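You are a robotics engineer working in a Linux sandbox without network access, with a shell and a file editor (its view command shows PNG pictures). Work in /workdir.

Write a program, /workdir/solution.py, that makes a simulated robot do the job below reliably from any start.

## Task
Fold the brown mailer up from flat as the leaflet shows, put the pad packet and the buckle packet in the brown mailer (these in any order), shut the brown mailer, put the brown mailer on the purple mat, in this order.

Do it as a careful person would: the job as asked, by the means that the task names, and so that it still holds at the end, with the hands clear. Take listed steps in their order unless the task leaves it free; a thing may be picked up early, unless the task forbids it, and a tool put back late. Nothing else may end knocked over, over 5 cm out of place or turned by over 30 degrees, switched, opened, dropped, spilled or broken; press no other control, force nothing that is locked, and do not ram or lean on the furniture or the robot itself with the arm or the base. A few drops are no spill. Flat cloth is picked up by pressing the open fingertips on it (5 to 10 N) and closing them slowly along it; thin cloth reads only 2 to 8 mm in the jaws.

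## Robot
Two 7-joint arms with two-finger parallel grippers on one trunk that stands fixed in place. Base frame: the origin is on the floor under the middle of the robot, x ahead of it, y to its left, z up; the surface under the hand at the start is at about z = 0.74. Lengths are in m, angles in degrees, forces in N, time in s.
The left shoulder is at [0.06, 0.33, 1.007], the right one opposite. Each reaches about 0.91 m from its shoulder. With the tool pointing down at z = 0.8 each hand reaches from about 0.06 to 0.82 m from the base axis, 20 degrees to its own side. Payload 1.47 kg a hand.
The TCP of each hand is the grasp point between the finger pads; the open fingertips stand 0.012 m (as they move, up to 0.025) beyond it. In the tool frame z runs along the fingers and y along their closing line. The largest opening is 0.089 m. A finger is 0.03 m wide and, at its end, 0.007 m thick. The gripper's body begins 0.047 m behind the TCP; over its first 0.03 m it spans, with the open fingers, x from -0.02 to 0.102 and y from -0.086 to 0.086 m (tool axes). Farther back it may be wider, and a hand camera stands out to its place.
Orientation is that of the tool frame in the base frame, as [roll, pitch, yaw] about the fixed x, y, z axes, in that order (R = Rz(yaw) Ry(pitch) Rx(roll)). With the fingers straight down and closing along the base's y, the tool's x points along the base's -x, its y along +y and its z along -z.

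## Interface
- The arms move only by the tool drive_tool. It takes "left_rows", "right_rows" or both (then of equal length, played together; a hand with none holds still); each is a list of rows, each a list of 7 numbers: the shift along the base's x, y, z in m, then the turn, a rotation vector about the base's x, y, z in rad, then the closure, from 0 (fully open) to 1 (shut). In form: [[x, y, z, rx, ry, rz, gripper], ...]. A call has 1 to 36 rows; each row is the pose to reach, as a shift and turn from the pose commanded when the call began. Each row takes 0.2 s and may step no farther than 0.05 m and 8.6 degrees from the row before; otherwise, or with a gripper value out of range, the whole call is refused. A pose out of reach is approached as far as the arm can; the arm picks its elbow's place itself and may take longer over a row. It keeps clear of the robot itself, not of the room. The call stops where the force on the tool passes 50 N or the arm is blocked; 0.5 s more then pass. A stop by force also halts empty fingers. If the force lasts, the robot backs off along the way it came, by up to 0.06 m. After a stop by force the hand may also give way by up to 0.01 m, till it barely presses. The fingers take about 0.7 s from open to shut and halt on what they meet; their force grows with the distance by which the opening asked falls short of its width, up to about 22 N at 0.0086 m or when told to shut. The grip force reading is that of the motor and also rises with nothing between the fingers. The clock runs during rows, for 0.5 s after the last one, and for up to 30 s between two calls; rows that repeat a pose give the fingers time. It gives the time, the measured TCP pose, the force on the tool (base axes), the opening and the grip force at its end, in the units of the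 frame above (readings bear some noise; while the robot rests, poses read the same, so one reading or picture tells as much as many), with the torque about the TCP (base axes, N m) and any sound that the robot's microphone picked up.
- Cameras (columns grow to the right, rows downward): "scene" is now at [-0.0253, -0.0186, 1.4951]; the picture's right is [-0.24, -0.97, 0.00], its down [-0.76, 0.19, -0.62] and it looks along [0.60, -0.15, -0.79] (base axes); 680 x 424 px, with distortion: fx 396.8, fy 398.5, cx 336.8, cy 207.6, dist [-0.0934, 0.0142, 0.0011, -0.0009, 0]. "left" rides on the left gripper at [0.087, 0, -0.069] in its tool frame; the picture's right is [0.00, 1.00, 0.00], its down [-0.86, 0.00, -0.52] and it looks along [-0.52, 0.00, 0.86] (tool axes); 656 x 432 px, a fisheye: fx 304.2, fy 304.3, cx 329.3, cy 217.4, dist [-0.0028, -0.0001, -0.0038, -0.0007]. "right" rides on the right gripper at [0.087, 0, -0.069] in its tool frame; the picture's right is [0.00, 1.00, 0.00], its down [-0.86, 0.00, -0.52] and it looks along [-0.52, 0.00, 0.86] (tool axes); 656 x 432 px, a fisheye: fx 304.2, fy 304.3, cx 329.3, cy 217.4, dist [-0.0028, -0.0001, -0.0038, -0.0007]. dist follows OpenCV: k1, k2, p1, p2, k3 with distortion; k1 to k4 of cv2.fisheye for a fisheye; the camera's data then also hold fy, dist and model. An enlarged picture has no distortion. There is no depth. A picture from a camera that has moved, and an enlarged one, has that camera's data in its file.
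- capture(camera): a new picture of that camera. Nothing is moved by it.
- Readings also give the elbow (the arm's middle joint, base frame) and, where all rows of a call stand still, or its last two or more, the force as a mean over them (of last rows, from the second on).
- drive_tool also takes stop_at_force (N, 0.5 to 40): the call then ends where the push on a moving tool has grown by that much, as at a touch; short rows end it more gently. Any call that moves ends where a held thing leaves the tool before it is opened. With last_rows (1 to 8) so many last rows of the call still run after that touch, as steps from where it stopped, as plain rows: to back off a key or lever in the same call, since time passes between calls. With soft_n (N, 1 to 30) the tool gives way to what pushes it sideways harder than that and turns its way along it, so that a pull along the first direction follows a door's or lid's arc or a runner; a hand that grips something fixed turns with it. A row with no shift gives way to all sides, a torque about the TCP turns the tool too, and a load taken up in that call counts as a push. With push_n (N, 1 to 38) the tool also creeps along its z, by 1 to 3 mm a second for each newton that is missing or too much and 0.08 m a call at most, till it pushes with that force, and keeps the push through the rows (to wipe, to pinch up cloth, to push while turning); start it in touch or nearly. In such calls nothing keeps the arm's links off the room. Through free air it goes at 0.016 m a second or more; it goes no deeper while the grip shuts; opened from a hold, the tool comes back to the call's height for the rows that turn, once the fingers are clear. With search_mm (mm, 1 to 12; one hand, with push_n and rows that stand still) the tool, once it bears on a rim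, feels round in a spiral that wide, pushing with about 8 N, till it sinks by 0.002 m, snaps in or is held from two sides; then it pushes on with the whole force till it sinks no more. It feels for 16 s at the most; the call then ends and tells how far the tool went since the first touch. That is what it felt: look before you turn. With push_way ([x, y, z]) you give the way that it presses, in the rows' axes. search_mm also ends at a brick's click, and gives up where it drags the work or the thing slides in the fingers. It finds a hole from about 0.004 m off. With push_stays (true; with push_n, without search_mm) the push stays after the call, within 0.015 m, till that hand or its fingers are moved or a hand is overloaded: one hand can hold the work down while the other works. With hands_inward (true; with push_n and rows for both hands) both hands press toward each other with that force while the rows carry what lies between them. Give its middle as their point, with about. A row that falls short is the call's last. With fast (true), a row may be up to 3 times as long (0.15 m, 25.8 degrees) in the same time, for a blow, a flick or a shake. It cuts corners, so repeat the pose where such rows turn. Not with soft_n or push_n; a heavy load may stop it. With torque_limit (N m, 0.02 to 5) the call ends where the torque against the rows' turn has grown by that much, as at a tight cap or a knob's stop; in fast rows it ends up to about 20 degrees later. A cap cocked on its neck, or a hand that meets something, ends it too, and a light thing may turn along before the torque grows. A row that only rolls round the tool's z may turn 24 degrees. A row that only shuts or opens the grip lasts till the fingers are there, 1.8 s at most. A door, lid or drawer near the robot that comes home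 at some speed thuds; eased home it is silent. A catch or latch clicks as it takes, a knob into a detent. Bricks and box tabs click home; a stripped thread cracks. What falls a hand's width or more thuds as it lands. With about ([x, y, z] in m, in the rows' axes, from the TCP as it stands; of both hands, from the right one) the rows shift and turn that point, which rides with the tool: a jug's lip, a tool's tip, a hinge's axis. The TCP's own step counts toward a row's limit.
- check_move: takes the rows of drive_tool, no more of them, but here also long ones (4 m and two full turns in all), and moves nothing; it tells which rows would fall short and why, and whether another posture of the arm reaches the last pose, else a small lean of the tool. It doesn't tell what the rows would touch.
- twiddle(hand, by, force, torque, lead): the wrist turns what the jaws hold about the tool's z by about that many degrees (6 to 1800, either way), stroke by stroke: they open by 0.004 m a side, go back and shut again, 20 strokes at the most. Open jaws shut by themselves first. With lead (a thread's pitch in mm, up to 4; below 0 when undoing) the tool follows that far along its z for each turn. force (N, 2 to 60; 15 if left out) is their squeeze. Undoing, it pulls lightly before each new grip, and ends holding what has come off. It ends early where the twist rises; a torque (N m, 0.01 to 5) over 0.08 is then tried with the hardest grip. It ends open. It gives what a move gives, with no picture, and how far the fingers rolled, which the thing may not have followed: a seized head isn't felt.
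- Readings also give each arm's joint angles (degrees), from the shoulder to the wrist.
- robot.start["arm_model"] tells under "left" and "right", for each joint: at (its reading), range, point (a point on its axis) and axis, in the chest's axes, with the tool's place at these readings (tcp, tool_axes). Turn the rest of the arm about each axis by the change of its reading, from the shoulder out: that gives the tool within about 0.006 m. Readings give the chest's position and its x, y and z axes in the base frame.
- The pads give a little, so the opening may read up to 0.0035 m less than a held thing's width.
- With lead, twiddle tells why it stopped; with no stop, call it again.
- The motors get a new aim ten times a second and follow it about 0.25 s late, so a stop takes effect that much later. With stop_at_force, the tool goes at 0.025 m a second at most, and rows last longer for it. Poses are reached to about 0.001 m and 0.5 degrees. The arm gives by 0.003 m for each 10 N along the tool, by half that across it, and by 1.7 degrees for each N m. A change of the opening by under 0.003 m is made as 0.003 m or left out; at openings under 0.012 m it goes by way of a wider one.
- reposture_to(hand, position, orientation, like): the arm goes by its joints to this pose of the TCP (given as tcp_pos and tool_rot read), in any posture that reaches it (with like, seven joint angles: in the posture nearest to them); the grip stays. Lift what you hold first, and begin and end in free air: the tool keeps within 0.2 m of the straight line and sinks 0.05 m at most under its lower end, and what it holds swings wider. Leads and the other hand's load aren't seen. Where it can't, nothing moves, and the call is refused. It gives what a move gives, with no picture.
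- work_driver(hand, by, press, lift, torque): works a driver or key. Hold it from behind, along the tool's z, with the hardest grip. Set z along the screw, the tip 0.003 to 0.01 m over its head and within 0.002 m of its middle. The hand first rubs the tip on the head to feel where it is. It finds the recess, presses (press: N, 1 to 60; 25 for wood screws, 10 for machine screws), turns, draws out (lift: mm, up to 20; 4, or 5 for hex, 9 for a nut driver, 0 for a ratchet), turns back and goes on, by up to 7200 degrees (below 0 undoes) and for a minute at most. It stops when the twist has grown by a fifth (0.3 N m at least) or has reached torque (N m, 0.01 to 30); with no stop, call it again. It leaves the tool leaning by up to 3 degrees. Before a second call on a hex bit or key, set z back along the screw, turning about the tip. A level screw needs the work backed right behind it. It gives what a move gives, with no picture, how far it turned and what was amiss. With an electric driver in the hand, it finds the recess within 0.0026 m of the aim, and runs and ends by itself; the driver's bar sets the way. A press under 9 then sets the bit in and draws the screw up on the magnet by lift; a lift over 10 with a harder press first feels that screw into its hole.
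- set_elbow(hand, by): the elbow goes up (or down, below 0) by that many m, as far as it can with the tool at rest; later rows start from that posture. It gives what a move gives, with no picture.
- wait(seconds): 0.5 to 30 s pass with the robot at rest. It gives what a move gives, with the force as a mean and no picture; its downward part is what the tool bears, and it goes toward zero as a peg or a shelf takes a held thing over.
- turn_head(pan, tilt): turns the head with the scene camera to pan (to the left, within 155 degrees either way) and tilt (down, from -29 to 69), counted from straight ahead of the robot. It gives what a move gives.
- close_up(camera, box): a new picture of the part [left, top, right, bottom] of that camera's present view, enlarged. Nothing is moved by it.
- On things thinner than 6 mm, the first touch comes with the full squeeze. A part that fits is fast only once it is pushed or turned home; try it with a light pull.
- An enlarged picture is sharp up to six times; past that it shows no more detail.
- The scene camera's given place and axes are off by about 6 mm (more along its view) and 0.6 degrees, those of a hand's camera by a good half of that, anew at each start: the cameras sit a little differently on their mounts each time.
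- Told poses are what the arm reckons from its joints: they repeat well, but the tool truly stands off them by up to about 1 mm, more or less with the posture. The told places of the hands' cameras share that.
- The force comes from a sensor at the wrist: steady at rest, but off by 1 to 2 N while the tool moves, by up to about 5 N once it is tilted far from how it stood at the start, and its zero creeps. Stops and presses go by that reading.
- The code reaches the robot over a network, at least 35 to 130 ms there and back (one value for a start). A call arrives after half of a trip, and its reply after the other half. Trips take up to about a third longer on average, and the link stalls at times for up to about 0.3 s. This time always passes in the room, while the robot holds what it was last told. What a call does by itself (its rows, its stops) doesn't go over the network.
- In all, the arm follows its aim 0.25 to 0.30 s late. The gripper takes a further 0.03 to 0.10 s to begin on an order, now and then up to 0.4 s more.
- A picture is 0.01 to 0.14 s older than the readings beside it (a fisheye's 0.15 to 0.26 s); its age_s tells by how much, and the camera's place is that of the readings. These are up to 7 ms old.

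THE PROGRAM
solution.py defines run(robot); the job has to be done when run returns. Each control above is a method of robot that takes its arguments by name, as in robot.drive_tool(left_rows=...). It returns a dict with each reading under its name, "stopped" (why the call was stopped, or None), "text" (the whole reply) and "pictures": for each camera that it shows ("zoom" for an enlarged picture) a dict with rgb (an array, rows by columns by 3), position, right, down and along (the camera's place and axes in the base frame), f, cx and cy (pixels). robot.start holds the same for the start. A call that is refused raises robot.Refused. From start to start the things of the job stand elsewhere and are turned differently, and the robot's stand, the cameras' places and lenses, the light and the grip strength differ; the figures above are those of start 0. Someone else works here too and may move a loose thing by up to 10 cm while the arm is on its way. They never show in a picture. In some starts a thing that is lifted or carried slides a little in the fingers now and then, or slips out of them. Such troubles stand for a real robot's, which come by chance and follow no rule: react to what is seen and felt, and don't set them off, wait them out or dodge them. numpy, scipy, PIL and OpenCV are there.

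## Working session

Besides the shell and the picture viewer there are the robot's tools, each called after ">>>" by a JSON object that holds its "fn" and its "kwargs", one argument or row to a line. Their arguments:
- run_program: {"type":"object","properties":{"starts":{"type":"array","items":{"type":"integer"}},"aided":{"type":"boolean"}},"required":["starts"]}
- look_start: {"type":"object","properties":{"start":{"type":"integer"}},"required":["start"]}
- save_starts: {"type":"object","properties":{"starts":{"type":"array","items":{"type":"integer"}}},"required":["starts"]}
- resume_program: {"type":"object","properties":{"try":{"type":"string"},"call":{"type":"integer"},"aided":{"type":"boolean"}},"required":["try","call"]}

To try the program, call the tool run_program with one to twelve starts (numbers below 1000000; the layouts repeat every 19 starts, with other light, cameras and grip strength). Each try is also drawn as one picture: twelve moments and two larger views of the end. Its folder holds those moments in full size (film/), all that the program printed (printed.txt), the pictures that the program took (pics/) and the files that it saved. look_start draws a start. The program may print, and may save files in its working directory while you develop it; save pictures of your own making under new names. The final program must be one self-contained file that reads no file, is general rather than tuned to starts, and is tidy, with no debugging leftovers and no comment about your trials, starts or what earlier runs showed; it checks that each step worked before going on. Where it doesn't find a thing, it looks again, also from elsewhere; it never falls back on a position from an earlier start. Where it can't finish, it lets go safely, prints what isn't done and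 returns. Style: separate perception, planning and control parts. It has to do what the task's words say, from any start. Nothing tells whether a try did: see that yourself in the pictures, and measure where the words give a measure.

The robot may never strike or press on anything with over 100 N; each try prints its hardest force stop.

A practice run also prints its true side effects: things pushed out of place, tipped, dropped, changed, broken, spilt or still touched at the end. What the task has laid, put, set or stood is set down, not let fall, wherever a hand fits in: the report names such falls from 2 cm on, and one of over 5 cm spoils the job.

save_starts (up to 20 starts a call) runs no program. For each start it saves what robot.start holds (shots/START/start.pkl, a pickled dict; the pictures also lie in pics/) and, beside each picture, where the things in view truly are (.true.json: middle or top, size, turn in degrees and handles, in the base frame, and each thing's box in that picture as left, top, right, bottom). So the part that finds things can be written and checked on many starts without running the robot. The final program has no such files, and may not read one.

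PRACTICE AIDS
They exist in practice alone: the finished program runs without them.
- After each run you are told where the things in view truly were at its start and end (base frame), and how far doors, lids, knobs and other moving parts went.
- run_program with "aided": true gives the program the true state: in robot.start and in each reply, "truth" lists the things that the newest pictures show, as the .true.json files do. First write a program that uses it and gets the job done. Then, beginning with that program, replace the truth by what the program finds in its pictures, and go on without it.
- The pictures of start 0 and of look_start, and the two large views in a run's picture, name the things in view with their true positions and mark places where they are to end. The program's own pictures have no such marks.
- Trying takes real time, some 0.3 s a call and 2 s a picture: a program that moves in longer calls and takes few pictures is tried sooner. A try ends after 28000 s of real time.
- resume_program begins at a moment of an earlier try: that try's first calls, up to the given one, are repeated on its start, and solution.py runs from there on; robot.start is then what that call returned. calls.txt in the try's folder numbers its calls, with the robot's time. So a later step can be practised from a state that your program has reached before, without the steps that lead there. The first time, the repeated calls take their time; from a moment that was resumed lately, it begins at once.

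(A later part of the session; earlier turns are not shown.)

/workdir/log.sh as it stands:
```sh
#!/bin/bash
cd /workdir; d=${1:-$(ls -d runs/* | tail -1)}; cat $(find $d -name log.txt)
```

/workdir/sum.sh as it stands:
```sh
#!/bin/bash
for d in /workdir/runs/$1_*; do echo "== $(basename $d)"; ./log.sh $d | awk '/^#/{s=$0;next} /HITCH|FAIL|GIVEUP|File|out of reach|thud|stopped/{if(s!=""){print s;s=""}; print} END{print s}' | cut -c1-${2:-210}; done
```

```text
truly, parts that move: brown mailer left lid wing turns from 90 (shut) to 0 (open) degrees: 0 at the start, 0 to 155 on the way, 89 at the end; brown mailer left back ear turns from 90 (shut) to 0 (open) degrees: 0 at the start, -53.1 to 159.2 on the way, 89.5 at the end; brown mailer left inner wall turns from 90 (shut) to 0 (open) degrees: 0 at the start, 0 to 108.8 on the way, 86.7 at the end; brown mailer left wall top turns from 90 (shut) to 0 (open) degrees: 0 at the start, -0.6 to 94.8 on the way, 92.6 at the end; brown mailer left outer wall turns from 90 (shut) to 0 (open) degrees: 0 at the start, -0.2 to 90.4 on the way, 89.5 at the end; brown mailer right front ear turns from 90 (shut) to 0 (open) degrees: -0 at the start, -67.9 to 158.4 on the way, 89.4 at the end; brown mailer front wall turns from 90 (shut) to 0 (open) degrees: -0 at the start, -0 to 157.8 on the way, 89.3 at the end; brown mailer right outer wall turns from 90 (shut) to 0 (open) degrees: 1.1 at the start, 0 to 90.4 on the way, 89.5 at the end

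start 104: the program ran to its end; ended at 784 s after 385 calls; force stops 0; side effects: none; picture: runs/073_start104/film.png
truly, at the start (base frame, m): brown mailer middle [0.458, -0.076, 0.741], turned -19.0 degrees; pad packet middle [0.355, 0.307, 0.748], turned 22.0 degrees; brown mailer inside top [0.46, -0.072, 0.743], turned -19.0 degrees; buckle packet middle [0.64, 0.28, 0.748], turned 134.0 degrees; purple mat top [0.47, -0.35, 0.742], turned -90.0 degrees; brown mailer left lid wing middle [0.418, 0.106, 0.741], turned to 0.0 degrees (shut 90.0, open 0.0); brown mailer tuck flap middle [0.535, 0.144, 0.741], turned to -0.0 degrees (shut 90.0, open 0.0); brown mailer lid middle [0.51, 0.074, 0.741], turned to -0.0 degrees (shut 90.0, open 0.0); brown mailer front wall middle [0.432, -0.151, 0.741], turned to 0.0 degrees (shut 90.0, open 0.0); brown mailer left back ear middle [0.383, 0.034, 0.741], turned to 0.0 degrees (shut 90.0, open 0.0); brown mailer right front ear middle [0.534, -0.186, 0.741], turned to -0.0 degrees (shut 90.0, open 0.0); brown mailer left front ear middle [0.331, -0.115, 0.741], turned to -0.0 degrees (shut 90.0, open 0.0); brown mailer back wall middle [0.485, 0.0, 0.741], turned to -0.0 degrees (shut 90.0, open 0.0); brown mailer right lid wing middle [0.603, 0.042, 0.741], turned to 0.0 degrees (shut 90.0, open 0.0); brown mailer right outer wall middle [0.569, -0.115, 0.741], turned to -0.0 degrees (shut 90.0, open 0.0); brown mailer left outer wall middle [0.348, -0.038, 0.741], turned to -0.0 degrees (shut 90.0, open 0.0)
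truly, at the end (base frame, m): brown mailer middle [0.469, -0.349, 0.743], turned -89.0 degrees; pad packet middle [0.474, -0.322, 0.753], turned -179.0 degrees; brown mailer right wall top middle [0.47, -0.434, 0.8], turned to 92.4 degrees (shut 90.0, open 0.0); brown mailer right front ear middle [0.441, -0.434, 0.771], turned to 89.5 degrees (shut 90.0, open 0.0); brown mailer lid middle [0.469, -0.349, 0.798], turned to 91.2 degrees (shut 90.0, open 0.0); brown mailer front wall middle [0.417, -0.35, 0.772], turned to 89.3 degrees (shut 90.0, open 0.0); brown mailer tuck flap middle [0.42, -0.35, 0.771], turned to 88.3 degrees (shut 90.0, open 0.0); brown mailer right lid wing middle [0.471, -0.426, 0.778], turned to 88.9 degrees (shut 90.0, open 0.0); brown mailer right inner wall middle [0.47, -0.43, 0.773], turned to 86.9 degrees (shut 90.0, open 0.0); brown mailer right outer wall middle [0.47, -0.437, 0.772], turned to 89.5 degrees (shut 90.0, open 0.0); brown mailer left wall top middle [0.468, -0.264, 0.8], turned to 93.0 degrees (shut 90.0, open 0.0); brown mailer back wall middle [0.52, -0.348, 0.772], turned to 91.1 degrees (shut 90.0, open 0.0); brown mailer left front ear middle [0.438, -0.264, 0.771], turned to 89.6 degrees (shut 90.0, open 0.0); brown mailer left lid wing middle [0.469, -0.271, 0.778], turned to 88.9 degrees (shut 90.0, open 0.0); brown mailer left inner wall middle [0.468, -0.267, 0.772], turned to 86.3 degrees (shut 90.0, open 0.0); brown mailer left outer wall middle [0.468, -0.26, 0.772], turned to 89.5 degrees (shut 90.0, open 0.0)
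truly, parts that move: brown mailer left lid wing turns from 90 (shut) to 0 (open) degrees: 0 at the start, 0 to 153.8 on the way, 88.9 at the end; brown mailer tuck flap turns from 90 (shut) to 0 (open) degrees: -0 at the start, -0.6 to 124.2 on the way, 88.3 at the end; brown mailer lid turns from 90 (shut) to 0 (open) degrees: -0 at the start, -12.3 to 91.3 on the way, 91.2 at the end; brown mailer front wall turns from 90 (shut) to 0 (open) degrees: 0 at the start, 0 to 151 on the way, 89.3 at the end; brown mailer left back ear turns from 90 (shut) to 0 (open) degrees: 0 at the start, -73.4 to 156.1 on the way, 89.5 at the end; brown mailer right front ear turns from 90 (shut) to 0 (open) degrees: -0 at the start, -44.6 to 159.4 on the way, 89.5 at the end; brown mailer left front ear turns from 90 (shut) to 0 (open) degrees: -0 at the start, -44.6 to 162.4 on the way, 89.6 at the end; brown mailer back wall turns from 90 (shut) to 0 (open) degrees: -0 at the start, -0 to 161.4 on the way, 91.1 at the end
```

```bash
cd /workdir; ./sum.sh 073 130
```

```text
== 073_start100
#103 t=202 real=428 fold the back wall up
  #123 HITCH the pad lost the flap's edge
#323 t=648 real=1413 put the pad packet in
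  #335 ['pack'] ['stopped in row 11 (left hand): the held thing left the tool; the commanded pose is now the measured one']
  #335 HITCH the load slipped from the fingers
#422 t=852 real=1789 END
== 073_start102
#51 t=108 real=247 fold the front wall up
  #79 HITCH the front wall does not stand
#410 t=845 real=1785 END
== 073_start103
#22 t=36 real=81 lay the blank out
  #52 ['lay_out'] ['stopped in row 12 (right hand): the force on the tool passed its limit at 50 N (the readings are from after th
  #52 HITCH stopped in row 12 (right hand): the force on the tool passed its limit at 50 N (the readings are from after the stop);
#87 t=171 real=373 fold the front wall up
  #99 ['crack', 'fold_front'] ['stopped in row 5 (left hand): the force on the tool passed its limit at 50 N (the readings are fro
  #99 HITCH stopped in row 5 (left hand): the force on the tool passed its limit at 50 N (the readings are from after the stop); t
  #122 HITCH the pad lost the flap's edge
#342 t=690 real=1561 put the buckle packet in
  #368 ['set_down', 'pack'] ["stopped in row 3 (left hand): the force on the tool changed by as much as was asked; the commanded p
  #371 ['set_down', 'pack'] ["stopped in row 5 (left hand): the force on the tool changed by as much as was asked; the commanded p
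  #375 TRACK FAIL 0.497 err -62.7,-10.9,23.6
  #377 HITCH the mailer is not where it was
  #399 ['probe', 'pick'] ["stopped in row 5 (left hand): the force on the tool changed by as much as was asked; the commanded pose
  #399 HITCH a finger came down on something
  #433 TRACK FAIL 0.437 err -46.3,-18.1,23.3
  #436 HITCH the mailer is not where it was
#451 t=866 real=1823 put the pad packet in
  #464 ['set_down', 'pack'] ["stopped in row 12 (left hand): the force on the tool changed by as much as was asked; the commanded 
#551 t=1070 real=2188 END
== 073_start104
#385 t=784 real=1677 END
== 073_start86
#50 t=92 real=219 fold the front wall up
  #77 HITCH the front wall does not stand
#412 t=835 real=1785 END
== 073_start88
#52 t=117 real=286 fold the front wall up
  #80 HITCH the front wall does not stand
#294 t=614 real=1444 put the pad packet in
  #300 HITCH the pad packet is not where it was
  #310 HITCH the pad packet is not where it was
  #319 HITCH the pad packet is not where it was
  #328 HITCH the pad packet is not where it was
  #337 HITCH the pad packet is not where it was
GIVEUP the pad packet is not where it was

== 073_start90
#295 t=615 real=1362 put the pad packet in
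  #326 HITCH the pad packet is not in the mailer
  #341 HITCH the pad packet is not in sight
#384 t=782 real=1699 shut the lid
  #394 ['lower_lid', 'shut'] ['stopped in row 25 (left hand): the held thing left the tool; the commanded pose is now the measured
#426 t=864 real=1825 END
== 073_start91
#22 t=33 real=80 lay the blank out
  #28 HITCH the pad packet is not where it was
  #36 HITCH the pad packet is not where it was
  #44 HITCH the pad packet is not where it was
  #52 HITCH the pad packet is not where it was
  #60 HITCH the pad packet is not where it was
GIVEUP the pad packet is not where it was

== 073_start92
#363 t=750 real=1735 shut the lid
  #373 ['lower_lid', 'shut'] ['stopped in row 25 (left hand): the held thing left the tool; the commanded pose is now the measured
#405 t=830 real=1865 END
== 073_start93
#272 t=544 real=1262 put the buckle packet in
  #299 ['set_down', 'pack'] ["stopped in row 4 (left hand): the force on the tool changed by as much as was asked; the commanded p
  #303 ['set_down', 'pack'] ["stopped in row 5 (left hand): the force on the tool changed by as much as was asked; the commanded p
  #307 TRACK FAIL 0.513 err -64.0,-8.8,21.6
  #309 HITCH the mailer is not where it was
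  #349 ['set_down', 'pack'] ["stopped in row 13 (left hand): the force on the tool changed by as much as was asked; the commanded 
  #354 TRACK FAIL 0.495 err -56.2,-12.2,25.6
  #356 HITCH the mailer is not where it was
#371 t=720 real=1581 put the pad packet in
  #384 ['set_down', 'pack'] ["stopped in row 12 (left hand): the force on the tool changed by as much as was asked; the commanded 
#430 t=844 real=1829 shut the lid
  #444 ['lower_lid', 'shut'] ['stopped in row 3 (left hand): the held thing left the tool; the commanded pose is now the measured 
#472 t=926 real=1964 END
== 073_start94
#300 t=646 real=1421 put the buckle packet in
  #314 ['pack'] ['stopped in row 6 (left hand): the held thing left the tool; the commanded pose is now the measured one']
  #314 HITCH the load slipped from the fingers
#435 t=921 real=1892 END
== 073_start95
#417 t=889 real=1861 END
```

```bash
cd /workdir && ls && ls runs | tail -15 && wc -l src/*.py && cat src/e_job.py
```

```text
__pycache__
dev
dump.py
ed
geo.py
last.sh
log.sh
mk
mv.sh
ortho.py
pics
runs
shots
solution.py
src
start0
sub.py
sum.sh
tile.py
072_start84
072_start87
072_start89
073_start100
073_start102
073_start103
073_start104
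073_start86
073_start88
073_start90
073_start91
073_start92
073_start93
073_start94
073_start95
  158 src/a_geometry.py
  527 src/b_perception.py
  573 src/c_planning.py
  241 src/d_control.py
  559 src/e_job.py
 2058 total
# ================================================================================================
# The job
# ================================================================================================

class Job:
    """The steps of the job, each checked by eye or by feel and tried again where it failed."""

    def __init__(self, robot):
        self.arms, self.eyes = Arms(robot), Eyes(robot)
        self.route = []
        self.steps = [
            ("look the bench over", self.look_over),
            ("lay the blank out", self.lay_out),
            ("measure the blank", lambda: self.calibrate(self.work_place)),
            ("fold the front wall up", self.fold_front),
            ("fold the back wall up", self.fold_back),
            ("fold the right ears in", lambda: self.fold_ears(RIGHT)),
            ("roll the right wall over", lambda: self.roll_side(RIGHT)),
            ("fold the left ears in", lambda: self.fold_ears(LEFT)),
            ("roll the left wall over", lambda: self.roll_side(LEFT)),
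            ("square the walls", self.square_walls),
            ("lock the left wall", lambda: self.lock_side(LEFT)),
            ("lock the right wall", lambda: self.lock_side(RIGHT)),
            ("put the buckle packet in", lambda: self.pack("buckle")),
            ("put the pad packet in", lambda: self.pack("pad")),
            ("fold the tuck flap", self.fold_tuck),
            ("fold the right wing", lambda: self.fold_wing(RIGHT)),
            ("fold the left wing", lambda: self.fold_wing(LEFT)),
            ("shut the lid", self.shut),
            ("put the mailer on the mat", self.dispatch),
        ]
        self.holds = {}
        self.shapes = dict.fromkeys(HAND, "flat")
        self.mat = self.work_place = self.tray_place = self.pivot = None

    def run(self):
        while self.steps:
            self.attempt(self.steps[0][1])
            self.steps.pop(0)

    def attempt(self, step, tries=5):
        for tries_left in reversed(range(tries)):
            try:
                return step()
            except Hitch as hitch:
                if not tries_left:
                    raise GiveUp(hitch) from hitch
                self.withdraw()

    def withdraw(self, fully=False):
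        """Take the hands out of the way. A wall that would spring open stays pinched."""
        arms = self.arms
        for side in HAND:
            if side not in self.holds:
                arms.retreat(side)
        self.let_go(*[side for side, hold in reversed(self.holds.items())
                      if fully or hold is not WALL_PINCH or not arms.on_wall(side)])

    # --- Looking --------------------------------------------------------------------------------

    def find(self, what, finder):
        found = self.eyes.search(finder)
        if found is None:
            raise Hitch(f"the {what} is not in sight")
        return found

    def locate(self):
        """Look at the mailer and take its frame for the moves to come."""
        self.eyes.inspect()
        if not self.eyes.track():
            self.withdraw()
            self.arms.frame = self.find("mailer", self.eyes.find_mailer)
            raise Hitch("the mailer is not where it was")
        self.arms.frame = self.eyes.mailer.place

    def shift_to(self, place):
        """Take the frame in which the mailer will stand once the hands have moved it."""
        self.arms.frame, self.eyes.mailer = place, Mailer(place, self.eyes.mailer.folds)

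    def fold(self, name):
        return self.eyes.mailer.folds.get(name, 0)

    # --- Holding --------------------------------------------------------------------------------

    def hold_down(self, spot, force, posture=None):
        """Press the card on the table with the left hand."""
        arms = self.arms
        if self.holds.get(LEFT) is spot:
            return
        arms.repose(LEFT, spot.moved(-70, -10, 130), posture)
        self.locate()
        arms.follow(LEFT, [spot.moved(z=80)])
        arms.press(LEFT, spot, force)
        self.holds[LEFT] = spot
        self.eyes.assume({"floor": 0})

    def hold_wall(self, side):
        """Pinch a finished side wall."""
        arms = self.arms
        if self.holds.get(side) is WALL_GRIP:
            return
        self.let_go(*HAND)
        above = WALL_GRIP.but(gap=30).backed(75)
        arms.repose(side, above.moved(80, 0, 20).on(side), WIDE_POSTURE)
        self.locate()
        arms.follow(side, on_side(side, [above, above.backed(-25)]))
        arms.probe({side: [WALL_GRIP.but(gap=30).on(side)]})
        arms.follow(side, on_side(side, [WALL_GRIP.but(gap=gap) for gap in (14, 0, 0, 0)]))
        self.holds[side] = WALL_GRIP
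        if not arms.on_wall(side):
            raise Hitch("the wall is not between the fingers")
        self.settle(side, 4)

    def centre_tray(self, tolerance):
        """Leave the finished tray at its place, with the hands off it."""
        if not self.eyes.mailer.place.near(self.tray_place, tolerance, 8):
            self.let_go(*HAND)
            self.hold_wall(RIGHT)
        self.let_go(*HAND)

    def settle(self, side, depth):
        """Bear down on a pinched wall, after drawing the tray to its place if it has strayed."""
        arms, grip = self.arms, self.holds[side].on(side)
        if -side not in self.holds and not arms.frame.near(self.tray_place, 10, 3.5):
            self.shift_to(self.tray_place)
            arms.follow(side, [grip], step=6, swing=2)
        arms.follow(side, [grip.moved(z=-depth)])

    def let_go(self, *sides):
        """Take holding hands off the mailer and out of the way."""
        arms = self.arms
        for side in filter(self.holds.get, sides):
            spot = self.holds.pop(side)
            if spot is WALL_GRIP or spot is WALL_PINCH:
                eased = arms.aimed(side).but(*arms.relaxed(side).tip)
                opened = eased.but(gap=30 if spot is WALL_GRIP else 84)
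                arms.follow(side, [eased, opened, opened, opened.backed(85)])
            else:
                arms.lift(side, 85)
            arms.follow(side, [arms.aimed(side).but(x=170 * side, z=120).moved(y=-15)])
            arms.stand_aside(side)
            if spot is WALL_PINCH:
                self.read_side(side)

    # --- Laying the blank out -------------------------------------------------------------------

    def look_over(self):
        self.arms.clear_view(*HAND)
        self.eyes.face_bench()
        self.choose_places()
        self.calibrate(self.work_place)
        self.arms.clear_view(*HAND)
        self.choose_places()

    def choose_places(self):
        self.mat = self.find("mat", Plan.mat)
        depth, front = self.eyes.plan.free_depth(-200, 160), self.eyes.plan.corners[0, 1]
        self.work_place, self.tray_place = work_place(self.mat, depth, front), tray_place(depth)
        self.pivot = turning_point(self.work_place, depth, front)

    def calibrate(self, place):
        """Show the blank to all the cameras, from over a place."""
        arms, eyes = self.arms, self.eyes
        self.find("blank", eyes.find_mailer)
        arms.frame, views = place, []
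        first, last = CALIBRATION_POSES
        for side in HAND:
            arms.repose(side, first.on(side), WIDE_POSTURE)
        for path in ([first], [Pose((first.tip + last.tip) / 2, aim(155)), last]):
            arms.move({side: on_side(side, path + path[-1:] * 2) for side in HAND},
                      swing=16, fast=True)
            views += [eyes.view(camera) for camera in HAND.values()]
        arms.stand_aside(*HAND)
        if not eyes.calibrate(views):
            raise Hitch("the cameras do not agree on the blank")

    def lay_out(self):
        """Slide the blank to the work place, after taking any packet out of its way."""
        arms, eyes = self.arms, self.eyes
        for tolerance in (12, 20, 20, 20, 25, 30):
            arms.clear_view(*HAND)
            start = self.find("blank", eyes.find_mailer)
            self.route = drag_route(start, self.pivot, self.work_place)
            for name, centre in eyes.plan.packets().items():
                if clearance(centre, self.route) < 45:
                    self.attempt(lambda: self.park(name, self.pick(name)))
            if start.near(self.work_place, tolerance, 4):
                return
            arms.frame, paths = BENCH, drag_stroke(start, self.pivot, self.work_place)
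            for side, path in paths.items():
                arms.repose(side, path[0].moved(z=70))
            arms.move({side: path[:1] * 2 for side, path in paths.items()})
            if self.find("blank", eyes.find_mailer).near(start, 10, 4):
                arms.move(paths, step=3)
        raise Hitch("the blank does not slide")

    def tow(self, place):
        """Draw the mailer to a place by its front wall, unless it is there."""
        arms = self.arms
        self.let_go(*HAND)
        self.locate()
        if arms.frame.near(place, 11, 6):
            return
        over = FRONT_PINCH.but(z=75, gap=50)
        come = [over.moved(90, -15, 45), over.moved(y=-6)]
        arms.follow(RIGHT, come)
        arms.probe({RIGHT: [FRONT_PINCH.but(gap=50).moved(y=-4)]})
        arms.follow(RIGHT, [FRONT_PINCH.but(gap=gap) for gap in (25, 10, 0, 0, 0)])
        self.shift_to(place)
        arms.follow(RIGHT, [FRONT_PINCH], step=6, swing=2)
        arms.follow(RIGHT, [FRONT_PINCH.but(gap=gap) for gap in (10, 30, 50)] + come[::-1])
        arms.stand_aside(RIGHT)
        self.locate()

    # --- Folding the tray -----------------------------------------------------------------------

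    def read_wall(self, name):
        """The front or back wall's angle, read a second time once the mailer has been tracked."""
        eyes, shapes = self.eyes, wall_shapes(name)
        eyes.inspect()
        eyes.read(shapes)
        eyes.track()
        self.arms.frame = eyes.mailer.place
        return eyes.read(shapes)

    def fold_front(self):
        arms = self.arms
        if not self.eyes.mailer.place.near(self.work_place, 32, 6):
            self.lay_out()
        arms.frame = self.eyes.mailer.place
        self.hold_down(FRONT_HOLD, 25)
        self.locate()
        arms.repose(RIGHT, FRONT_PEEL.hover().moved(x=90))
        if self.fold("front") < 10:
            arms.crack(RIGHT, FRONT_PEEL)
            self.eyes.assume({"front": 13})
        else:
            arms.follow(RIGHT, [FRONT_PEEL.hover().moved(x=35)])
        arms.crease(RIGHT, *front_crease(), seconds=4)
        arms.stand_aside(RIGHT)
        self.let_go(*HAND)
        if self.read_wall("front") < 70:
            raise Hitch("the front wall does not stand")

    def fold_back(self):
        arms, eyes = self.arms, self.eyes
        angle = self.read_wall("back")
        if angle >= 0 and not arms.frame.near(self.work_place, 35, 8):
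            self.tow(self.work_place)
        if angle < 25:
            self.hold_down(BACK_HOLD, 20, WIDE_POSTURE)
            self.locate()
            arms.repose(RIGHT, BACK_PEEL.hover().moved(x=60, y=-40))
            arms.crack(RIGHT, BACK_PEEL)
            arms.raise_flap(RIGHT, BACK_PEEL, 95)
            arms.follow(RIGHT, back_release())
            if self.read_wall("back") < 25:
                raise Hitch("the back wall did not come up")
            arms.lift(LEFT, 90)
            arms.follow(LEFT, [FLAP_HOLD.moved(z=90)])
            arms.press(LEFT, FLAP_HOLD, 25)
            self.holds[LEFT] = FLAP_HOLD
        else:
            self.hold_down(FLAP_HOLD, 25)
            arms.repose(RIGHT, Pose((220, 60, 190), aim(0)))
        arms.crease(RIGHT, *back_crease(min(self.fold("back") - 3, 70)), seconds=4)
        arms.stand_aside(RIGHT)
        self.let_go(*HAND)
        if self.read_wall("back") < 82:
            raise Hitch("the back wall does not stand")
        eyes.read_fold("front", 60, 100, 2)

    def hold_for(self, side):
        """Steady the tray while the hand of a side builds that side."""
        if -side in self.holds:
            return
        if self.shapes[-side] == "rolled":
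            self.hold_wall(-side)
        elif side == RIGHT:
            self.tow(self.tray_place._replace(x=self.work_place.x))
            self.hold_down(FLOOR_HOLD, 18, WIDE_POSTURE)
        else:
            self.roll_side(RIGHT)

    def fold_ears(self, side):
        arms, eyes = self.arms, self.eyes
        ears = {1: f"{HAND[side]} back ear", -1: f"{HAND[side]} front ear"}
        self.hold_for(side)
        self.locate()
        for way, name in ears.items():
            if self.fold(name) < 75:
                come, bend, leave = ear_crease(side, way)
                arms.crease(side, come + bend, leave, seconds=3.5)
        if self.shapes[-side] != "rolled":
            arms.follow(side, back_nudge(side, 84))
        arms.stand_aside(side)
        eyes.assume(dict.fromkeys(ears.values(), 92))
        eyes.inspect()
        eyes.read_fold("back", 64, 100, 2)
        eyes.read_fold("front", 64, 100, 2)
        if min([eyes.read_fold(name, -40, 120, 4) for name in ears.values()]) < 75:
            raise Hitch("an ear does not stay folded")

    def read_side(self, side):
        self.eyes.inspect()
        self.shapes[side] = self.eyes.read({name: roll_folds(side, name) for name in ROLL_SHAPES})
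        return self.shapes[side]

    def roll_side(self, side):
        """Roll a side wall over its ears and keep it pinched."""
        arms, peel = self.arms, SIDE_PEEL[side]
        if side in self.holds:
            return
        shape = self.read_side(side)
        self.hold_for(side)
        self.locate()
        if shape in ("flat", "cracked", "sagging"):
            arms.follow(side, [peel.hover()])
            arms.tare(side)
            if shape == "flat":
                arms.crack(side, peel)
            arms.raise_flap(side, peel, 100)
            arms.crease(side, *roll_over(side), seconds=2)
        if shape == "rolled":
            arms.follow(side, [WALL_PINCH.but(z=z, gap=30).on(side) for z in (110, 24)])
            arms.follow(side, [WALL_PINCH.on(side)] * 4)
        else:
            arms.follow(side, roll_gather(side))
            arms.follow(side, roll_home(side))
        self.holds[side] = WALL_PINCH
        if not arms.on_wall(side):
            raise Hitch("the side wall did not close")
        self.eyes.assume(roll_folds(side, "rolled"))
        if self.holds[-side] is FLOOR_HOLD:
            self.let_go(-side)
        self.settle(side, 6)

    def square_walls(self):
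        """Push the front and back walls upright, so that their ears sink under the crests."""
        arms, eyes = self.arms, self.eyes
        self.hold_for(LEFT)
        self.let_go(LEFT)
        self.locate()
        for good_enough in (84, 78):
            arms.follow(LEFT, back_nudge(LEFT, 97) + front_nudge(LEFT, 97))
            arms.stand_aside(LEFT)
            eyes.inspect()
            if min(eyes.read_fold(name, 70, 100, 2) for name in ("back", "front")) >= good_enough:
                return
        raise Hitch("the walls lean outward")

    def lock_side(self, side):
        """Draw the liner's tab into the floor by sliding the pinch down, then press it home."""
        arms = self.arms
        self.roll_side(side)
        for _ in range(9):
            arms.follow(side, [arms.aimed(side).moved(*arms.force(side)[:2] / 2, -2.5)] * 4)
            if arms.heard("click"):
                break
        else:
            arms.wait(6)
        self.let_go(side)
        if self.shapes[side] == "rolled":
            self.locate()
            arms.follow(side, [CREST_PRESS.moved(z=50).on(side)])
            arms.press(side, CREST_PRESS.on(side), 20)
            self.holds[side] = CREST_PRESS
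            arms.wait(2)
            self.let_go(side)
            self.eyes.assume({"front": 90, "back": 90})
        if self.read_side(side) != "rolled":
            raise Hitch("the side wall did not lock")

    # --- Handling the packets -------------------------------------------------------------------

    def obstacles(self, name, place):
        """Points of the tall things and of the low things around a packet."""
        plan = self.eyes.plan
        low = [CARD.edges(self.eyes.mailer)[0]]
        tall = np.r_[low[0], plan.leaflet_points[::23] + 90 * Z]
        for other, centre in plan.packets().items():
            if other != name and np.linalg.norm(centre - place.origin) < 130:
                neighbour = self.eyes.find_packet(plan, other) or Place(*centre[:2], place.yaw)
                low.append(footprint(other, neighbour))
        return tall, np.concatenate(low)

    def pick(self, name):
        """Take a packet in the left hand and lift it off the table. Gives the grasp."""
        arms, eyes = self.arms, self.eyes
        arms.frame = BENCH
        arms.clear_view(LEFT)
        rough = self.find(f"{name} packet", lambda plan: eyes.find_packet(plan, name))
        grasp = choose_grasp(name, rough, *self.obstacles(name, rough))
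        gap = grasp.opening
        arms.repose(LEFT, grasp.pose(rough.x, rough.y).moved(z=90))
        arms.follow(LEFT, [grasp.pose(rough.x, rough.y).moved(z=35).but(gap=gap)] * 2)
        place, clarity = fit_packet(eyes.view("left"), name, rough)
        if clarity < CLEAR_EDGES or abs(wrap(place.yaw - rough.yaw, 180)) > 20:
            raise Hitch(f"the {name} packet is not where it was")
        grasp = grasp._replace(camera=grasp.camera + wrap(place.yaw - grasp.camera, 90))
        spot = grasp.pose(place.x, place.y).but(gap=gap)
        arms.follow(LEFT, [spot.moved(z=22)])
        arms.probe({LEFT: [spot]})
        held = spot.but(gap=grasp.width - 10)
        arms.follow(LEFT, [held.moved(z=z) for z in (0, 0, 0, 0, 8, CARRYING_HEIGHT)], holding=True)
        if abs(arms.gap(LEFT) - grasp.width) > 5:
            raise Hitch(f"the {name} packet is not in the fingers")
        return grasp

    def set_down(self, pose):
        """Lower the held packet to a pose and let go. Tells whether it got far enough down."""
        arms, start = self.arms, self.arms.aimed(LEFT)
        arms.follow(LEFT, [pose.but(gap=start.gap)], step=5, holding=True, stop_at_force=5)
        if arms.aimed(LEFT).tip[2] > pose.tip[2] + 28:
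            arms.follow(LEFT, [start], holding=True)
            return False
        opened = arms.aimed(LEFT).but(gap=arms.gap(LEFT) + 8)
        arms.follow(LEFT, [opened] * 4 + [opened.backed(20), opened.backed(85)])
        return True

    def park(self, name, grasp):
        """Put a held packet down out of the blank's way."""
        arms, plan = self.arms, self.eyes.plan
        others = [centre for other, centre in plan.packets().items() if other != name]
        x, y, _ = parking_spot(arms.aimed(LEFT).tip, others, self.route, plan.corners)
        arms.follow(LEFT, [arms.aimed(LEFT).but(x, y)], step=25, holding=True)
        self.set_down(grasp.pose(x, y))

    def is_packed(self, name):
        self.arms.clear_view(LEFT)
        self.locate()
        return self.eyes.evidence.holds(self.eyes.mailer, name)

    def pack(self, name):
        arms = self.arms
        self.centre_tray(35)
        if self.is_packed(name):
            return
        grasp = self.pick(name)
        if grasp.lean != GRASP_LEAN or grasp.width != PACKET_SIZE[name][1]:
            self.park(name, grasp)
            grasp = self.pick(name)
        self.locate()
        start = arms.aimed(LEFT)
        path, berth = into_tray(name, start, grasp)
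        path = [start] + [pose.but(gap=start.gap) for pose in path]
        arms.follow(LEFT, path, step=25, holding=True)
        if self.set_down(berth):
            arms.follow(LEFT, [arms.aimed(LEFT).but(-170, LANE_Y, 120)])
        else:
            arms.follow(LEFT, path[::-1], step=25, holding=True)
            self.set_down(start.moved(z=-CARRYING_HEIGHT))
        if not self.is_packed(name):
            raise Hitch(f"the {name} packet is not in the mailer")

    # --- Shutting and carrying ------------------------------------------------------------------

    def fold_tuck(self):
        arms = self.arms
        self.hold_wall(LEFT)
        self.locate()
        come, bend, leave = tuck_crease(self.fold("tuck"))
        arms.repose(RIGHT, come[0].moved(x=30), TUCK_POSTURE)
        arms.follow(RIGHT, come)
        arms.crease(RIGHT, bend, leave, seconds=4)
        arms.stand_aside(RIGHT)
        self.eyes.inspect()
        if self.eyes.read_fold("tuck", 0, 100, 4) < 55:
            raise Hitch("the tuck flap does not stay folded")

    def fold_wing(self, side):
        arms = self.arms
        self.hold_wall(-side)
        self.locate()
        come, bend, leave = wing_crease(side)
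        arms.repose(side, come[0], WING_POSTURE)
        arms.crease(side, come + bend, leave, seconds=4)
        arms.stand_aside(side)
        self.eyes.inspect()
        if self.eyes.read_fold(f"{HAND[side]} wing", 0, 120, 4) < 78:
            raise Hitch("the wing does not stay folded")

    def shut(self):
        arms = self.arms
        if self.fold("lid") < 84:
            self.lower_lid()
        self.locate()
        arms.follow(RIGHT, [SIDE_LOOK.moved(40, 0, 60)] + [SIDE_LOOK] * 3)
        lid = self.eyes.read_lid("right")
        arms.stand_aside(RIGHT)
        if lid < 84:
            raise Hitch("the lid is not shut")

    def lower_lid(self):
        arms, eyes = self.arms, self.eyes
        self.centre_tray(14)
        come, steer, enter, press, leave = lid_shutting()
        arms.repose(RIGHT, CREST_HOLD.moved(80, -10, 60))
        self.locate()
        arms.follow(RIGHT, [CREST_HOLD.moved(*shift) for shift in (
            (30, -10, 50), (5, 0, 12), (0, 0, 3), (0, 0, 0), (0, 0, -3), (0, -1, -6))])
        self.holds[RIGHT] = CREST_HOLD
        arms.repose(LEFT, come[0])
        arms.follow(LEFT, come)
        arms.tare(LEFT)
        arms.follow(LEFT, steer, step=10)
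        arms.follow(LEFT, enter, step=2.5)
        jammed = arms.force(LEFT)[2] > 13
        if not jammed:
            arms.follow(LEFT, press)
            arms.wait(3)
        arms.follow(LEFT, [arms.aimed(LEFT).moved(z=10)] + leave)
        arms.stand_aside(LEFT)
        self.let_go(*HAND)
        eyes.assume({"lid": 35, "tuck": 72} if jammed else {"lid": 90, "tuck": 88})

    def dispatch(self):
        arms, eyes = self.arms, self.eyes
        arms.clear_view(RIGHT)
        self.mat = eyes.survey().mat() or self.mat
        goal = spot_on_mat(self.mat)
        start_lean, end_lean = carrying_lean(eyes.mailer.place), carrying_lean(goal)
        for side, pose in clamp(-40, start_lean, 60).items():
            arms.repose(side, pose, LEANING_POSTURE if side == LEFT else None)
        self.locate()
        start = arms.frame

        def both(pairs):
            arms.move({side: [pair[side] for pair in pairs] for side in HAND}, step=20)

        arms.probe({side: [pose] for side, pose in clamp(-12, start_lean).items()})
        arms.tare(RIGHT)
        both([clamp(squeeze, start_lean) for squeeze in (-2, 4.5, 4.5)])
        if arms.force(RIGHT)[0] < 3:
            raise Hitch("the hands do not bear on the mailer")
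        both([clamp(4.5, start_lean, lift) for lift in (3, 8, 14)])
        arms.frame = BENCH
        both([{side: pose.out_of(Place(*(1 - s) * np.array(start) + s * np.array(goal)))
               for side, pose in clamp(4.5, start_lean + s * (end_lean - start_lean), 14).items()}
              for s in np.linspace(0, 1, 13)[1:]])
        self.shift_to(goal)
        both([clamp(squeeze, end_lean, lift) for squeeze, lift in (
            (4.5, 8), (4.5, 4), (4.5, 1), (4.5, 1), (0, 1), (-4, 1), (-14, 1), (-25, 100))])
        arms.clear_view(*HAND)
        self.locate()
        if not arms.frame.near(eyes.survey().mat() or self.mat, 30, 10):
            raise Hitch("the mailer is not on the mat")


def run(robot):
    job = Job(robot)
    try:
        job.run()
    except (GiveUp, Hitch, robot.Refused) as trouble:
        print(f"Stopped: {trouble}. Not done: {', '.join(what for what, _ in job.steps)}.")
        try:
            job.withdraw(fully=True)
        except (Hitch, robot.Refused) as trouble:
            print(f"The hands could not be taken clear: {trouble}.")
```

```bash
cd /workdir && cat dev/wrap.py && cat sum.sh mv.sh && grep -n "packet" runs/073_start88/log.txt | head -30
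```

```text
# ---------------- dev wrapper ----------------
import pickle as _pk, time as _t, traceback as _tb, sys as _sys
CFG=dict(stop=None,verbose=1,resume=None,tries=4,truth=False,hook=None)
def log(*a):
    with open('log.txt','a') as f: print(*a,file=f)
TN={'front wall':'front','back wall':'back','lid':'lid','tuck flap':'tuck'}
for _w in ('left','right'):
    TN.update({f'{_w} outer wall':f'{_w} wall',f'{_w} wall top':f'{_w} crest',f'{_w} inner wall':f'{_w} liner',f'{_w} lid wing':f'{_w} wing',f'{_w} front ear':f'{_w} front ear',f'{_w} back ear':f'{_w} back ear'})
def short(n): return ''.join(w[0] for w in n.split()).upper()+('g' if 'wing' in n else '') if ' ' in n else n[:4]
def v3(v): return ','.join('%.1f'%a for a in v)
def tplace(t):
    p=to_bench(t.get('centre',t.get('top'))); return Place(p[0],p[1],wrap(t['yaw']+90))
def true_mailer(T):
    if 'brown mailer' not in T: return None
    c=tplace(T['brown mailer']); folds={v:T['brown mailer '+k]['now'] for k,v in TN.items() if 'brown mailer '+k in T}
    ax=[T['brown mailer '+k]['axis'] for k in ('front wall','back wall','left outer wall','right outer wall','lid','tuck flap') if 'brown mailer '+k in T]
    yaw=c.yaw+np.mean([0]+[wrap(azimuth(a)-c.yaw,90) for a in ax])
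    piv={'front wall':(0,-51.5,0),'back wall':(0,51.5,0),'left outer wall':(-88.2,0,0),'right outer wall':(88.2,0,0)}
    o=np.mean([c.origin]+[to_bench(T['brown mailer '+k]['pivot'])-turn(Z,yaw)@v for k,v in piv.items() if 'brown mailer '+k in T],0)
    return Mailer(Place(o[0],o[1],yaw),folds)
class Spy:
    def __init__(s,r): s.r=r; s.n=0; s.start=r.start; s.Refused=r.Refused; s.T={t['name']:t for t in r.start.get('truth') or []}; s.all=dict(s.T); s.seen={}; s.time=0; s.job=None
    def __getattr__(s,name):
        def f(**k):
            r=getattr(s.r,name)(**k); s.n+=1; s.time=r.get('time',s.time)
            if r.get('truth'): s.T={t['name']:t for t in r['truth']}; s.all.update(s.T)
            ex=[l[:170] for l in r['text'].split('\n') if not l.startswith(('left_','right_','chest','head','truth','time','right j','left j','stops so'))]
            if name in('drive_tool','reposture_to','wait'):
                o=''; m=true_mailer(s.T)
                if m:
                    ch={n:a for n,a in m.folds.items() if abs(a-s.seen.get(n,0))>1.5}; s.seen.update(ch)
                    o=' '.join('%s=%.0f'%(short(n),a) for n,a in ch.items())
                    if not m.place.near(s.seen.get('P',BENCH),1.5,.7): s.seen['P']=m.place; o+=' box '+v3(m.place)
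                    if s.T['brown mailer']['tilt']>1: o+=' tilt %d'%s.T['brown mailer']['tilt']
                for n in ('pad packet','buckle packet','purple mat'):
                    if n in s.T and not tplace(s.T[n]).near(s.seen.get(n,BENCH),2,3): s.seen[n]=tplace(s.T[n]); o+=' %s %s z%.0f t%s'%(n[:3],v3(s.seen[n]),to_bench(s.T[n].get('centre',s.T[n].get('top')))[2],s.T[n].get('tilt'))
                hs=[h for h in HAND.values() if h+'_rows' in k or k.get('hand')==h]
                fr=_sys._getframe(1); names=[]
                while fr:
                    if fr.f_code.co_name not in('move','follow','<lambda>','run','attempt','f','<module>','both'): names.append(fr.f_code.co_name)
                    if fr.f_code.co_name=='attempt': break
                    fr=fr.f_back
                with open('moves.txt','a') as fo: print('#%d'%s.n,'<'.join(names[:2]),' '.join('%s %s g%.1f F%s J%s'%(h[0],v3(s.job.arms.frame.inward(to_bench(r[h+'_tcp_pos'])+fingertip_length(r[h+'_finger_gap']*1000)*(BENCH_AXES.T@Rotation.from_euler('xyz',r[h+'_tool_rot'],degrees=True).as_matrix()[:,2]))),r[h+'_finger_gap']*1000,v3(np.array(r[h+'_ft_force'])@BENCH_AXES),','.join('%.0f'%a for a in r[h+'_joint angles'])) for h in hs),'|',o,file=fo)
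                if ex and not (names[0]=='lift' and 'left the tool' in ex[0]): log('  #%d'%s.n,names[:2],ex)
            return r
        return f
def run(robot):
    spy=Spy(robot); job=Job(spy); spy.job=job; E=job.eyes; t0=_t.time()
    def dump(tag,**k): _pk.dump(dict(place=tuple(E.mailer.place),folds=E.mailer.folds,mounts=E.mounts,T=spy.T,all=spy.all,step=job.steps[0][0],**k),open('%03d_%s.pkl'%(spy.n,tag),'wb'))
    def after(name,fn):
        old=getattr(E,name)
        def f(*a,**k): r=old(*a,**k); fn(r,*a); return r
        setattr(E,name,f)
    def err(tag):
        m=true_mailer(spy.T); p=E.mailer.place
        log('  #%d %s'%(spy.n,tag),'err '+v3((p.x-m.place.x,p.y-m.place.y,wrap(p.yaw-m.place.yaw))) if m else v3(p))
    after('view',lambda v,*a:dump(v.camera,pic=v.picture)); after('zoom',lambda v,*a:dump('zoom',pic=v.picture))
    after('find_mailer',lambda r,*a:err('find %s'%(r and v3(r)))); after('calibrate',lambda r,*a:err('calib %s'%r))
    after('read_lid',lambda r,*a:log('  #%d lid'%spy.n,r,true_mailer(spy.all) and true_mailer(spy.all).folds['lid']))
    oldtrack=E.track
    def track(*a):
        r=oldtrack(*a); err(('track' if r else 'TRACK FAIL')+' %.3f'%E.evidence.misfit(E.mailer)); return r
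    E.track=track
    oldread=E.read
    def read(options,*a):
        c=oldread(options,*a); m=true_mailer(spy.all)
        log('  #%d read'%spy.n,c,{short(n):round(m.folds.get(n,999)) for n in options[c] if n!='floor'} if m else list(options[c])[0])
        if CFG['truth']:
            c=min(options,key=lambda k:sum(abs(a-m.folds.get(n,a))*(.1 if 'ear' in n else 1) for n,a in options[k].items())+1e-3*(k!=c)); E.assume(options[c])
        return c
    E.read=read
    oldfm=fit_mailer
    def fitm(v,*a,**k):
        r=oldfm(v,*a,**k)
        if len(v)>1: log('  #%d seen %.2f'%(spy.n,r[1]))
        return r
    globals()['fit_mailer']=fitm
    oldfit=fit_packet
    def fitp(view,name,*a,**k):
        p,c=oldfit(view,name,*a,**k); t=spy.T.get(name+' packet'); t=t and tplace(t)
        log('  #%d packet %s %s %.2f'%(spy.n,name,view.camera,c),'err '+v3((p.x-t.x,p.y-t.y,wrap(p.yaw-t.yaw,180))) if t else v3(p)); return p,c
    globals()['fit_packet']=fitp
    oldinit=Hitch.__init__
    def hinit(s,*a): oldinit(s,*a); log('  #%d HITCH'%spy.n,*a)
    Hitch.__init__=hinit
    try:
        if CFG['resume']:
            R=CFG['resume']; E.mailer=Mailer(Place(*R['place']),R['folds']); E.mounts={k:np.array(v) for k,v in R['mounts'].items()}; job.route=E.mailer.place.outward(BLANK_CENTRE)[None]
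            job.arms.frame=E.mailer.place; job.arms.aims={s:Pose(a,np.array(b),g) for s,(a,b,g) in R['aims'].items()}
            job.holds={k:globals()[v] for k,v in R.get('holds',[R['holder']] if R.get('holder') else [])}; job.steps=job.steps[[w for w,_ in job.steps].index(R['what']):]; E.survey(); job.shapes=R.get('shapes',job.shapes); job.tray_place=Place(*R.get('tray',(0,456,0))); job.work_place=Place(*R.get('work',R['place'])); job.mat=E.plan.mat()
        if CFG['hook']: CFG['hook'](job,spy)
        while job.steps:
            what,step=job.steps[0]
            with open('states.txt','a') as f: print(repr(dict(n=spy.n,what=what,shapes=job.shapes,work=[float(v) for v in job.work_place or (0,456,0)],tray=[float(v) for v in job.tray_place or (0,456,0)],place=[float(v) for v in E.mailer.place],folds={k:float(v) for k,v in E.mailer.folds.items()},mounts={k:v.tolist() for k,v in E.mounts.items()},aims={s:(p.tip.tolist(),p.axes.tolist(),p.gap) for s,p in job.arms.aims.items()},holds=[(sd,[k for k,v in globals().items() if v is h][0]) for sd,h in job.holds.items()])),file=f)
            if what==CFG['stop']: break
            log('#%d t=%.0f real=%.0f %s'%(spy.n,spy.time,_t.time()-t0,what))
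            job.attempt(step,CFG['tries']); job.steps.pop(0)
        log('#%d t=%.0f real=%.0f END'%(spy.n,spy.time,_t.time()-t0))
    except GiveUp as e: log('GIVEUP',e)
    except Exception: log(' | '.join(l.strip()[-110:] for l in _tb.format_exc().split('\n')[3:] if l.strip().startswith('File') or not l.startswith(' ')))
#!/bin/bash
for d in /workdir/runs/$1_*; do echo "== $(basename $d)"; ./log.sh $d | awk '/^#/{s=$0;next} /HITCH|FAIL|GIVEUP|File|out of reach|thud|stopped/{if(s!=""){print s;s=""}; print} END{print s}' | cut -c1-${2:-210}; done
#!/bin/bash
# mv.sh run from to [noJ]
awk -v a=$2 -v b=$3 '{n=substr($1,2)+0} n>=a&&n<=b' /workdir/runs/$1/moves.txt | if [ -n "$4" ]; then cat; else sed 's/ J[-0-9,]*//g'; fi | cut -c1-260
75:#276 t=579 real=1380 put the buckle packet in
77:  #280 packet buckle scene 0.77 err 1.1,2.1,-1.0
78:  #283 packet buckle left 0.76 err -1.1,0.1,-1.0
81:#294 t=614 real=1444 put the pad packet in
83:  #297 packet pad scene 0.82 err 0.8,-0.5,0.0
84:  #300 packet pad left 0.41 err 0.3,0.8,-2.0
85:  #300 HITCH the pad packet is not where it was
87:  #307 packet pad scene 0.82 err 0.8,-0.6,0.0
88:  #310 packet pad left 0.42 err 0.3,0.7,-1.0
89:  #310 HITCH the pad packet is not where it was
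91:  #316 packet pad scene 0.82 err 0.7,-0.6,0.0
92:  #319 packet pad left 0.46 err 5.6,11.4,0.0
93:  #319 HITCH the pad packet is not where it was
95:  #325 packet pad scene 0.82 err 0.8,-0.7,0.0
96:  #328 packet pad left 0.35 err 0.7,1.6,-1.0
97:  #328 HITCH the pad packet is not where it was
99:  #334 packet pad scene 0.82 err 0.8,-0.7,0.0
100:  #337 packet pad left 0.47 err 0.2,0.6,-1.0
101:  #337 HITCH the pad packet is not where it was
102:GIVEUP the pad packet is not where it was
```

```bash
cd /workdir && grep -n "^def \|^class \|    def " src/b_perception.py && sed -n '/^PACKET_SIZE/,/^class Eyes/p' src/b_perception.py | head -150
```

```text
11:def tints(rgb):
17:def packet_colours(warmth, green):
22:def sample(image, pixels, outside=0.0):
26:def disc(radius):
30:def blobs(mask):
37:class View:
40:    def __init__(self, picture, camera, mount):
47:    def remount(self, mount):
51:    def project(self, points):
70:    def onto_table(self, points):
75:    def colours_at(self, points):
80:class CardModel:
83:    def __init__(self, spacing=5):
106:    def label_at(self, points):
110:    def edges(self, mailer):
117:    def silhouette(self, mailer, project, shape):
129:    def hidden(self, mailer, points, eye):
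142:class Plan:
147:    def __init__(self, view):
171:    def centre_of(self, mask):
174:    def mat(self):
184:    def free_depth(self, left, right):
189:    def _leaflet(self):
198:    def packets(self):
222:    def _lies_free(self, blob):
229:    def mailer(self, guess, yaws):
246:def match_outline(view, mailer, reach):
282:def outline_errors(view, edges, match):
289:def fit_mailer(views, guess, slack, mounts=None, reaches=(12, 6, 3)):
301:    def unpack(values):
308:    def errors(values):
312:    def costs(values, tolerance):
325:def fit_packet(view, name, near, reach=30):
332:    def best_at(yaw):
354:class Evidence:
357:    def __init__(self, view, mailer, leaflet=()):
373:    def _silhouette(self, mailer):
376:    def _hull(self, points):
382:    def misfit(self, mailer):
388:    def overlap(self, mailer):
392:    def score(self, mailer):
402:    def holds(self, mailer, name):
410:class Eyes:
415:    def __init__(self, robot):
421:    def view(self, camera):
425:    def zoom(self, points, margin=45):
436:    def survey(self):
440:    def search(self, finder):
453:    def face_bench(self):
457:    def _slack(self):
461:    def find_mailer(self, plan):
475:    def find_packet(self, plan, name):
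483:    def inspect(self):
489:    def track(self):
497:    def assume(self, folds):
500:    def read(self, options):
506:    def read_fold(self, name, low, high, step):
509:    def read_lid(self, camera):
517:    def calibrate(self, hand_views):
```

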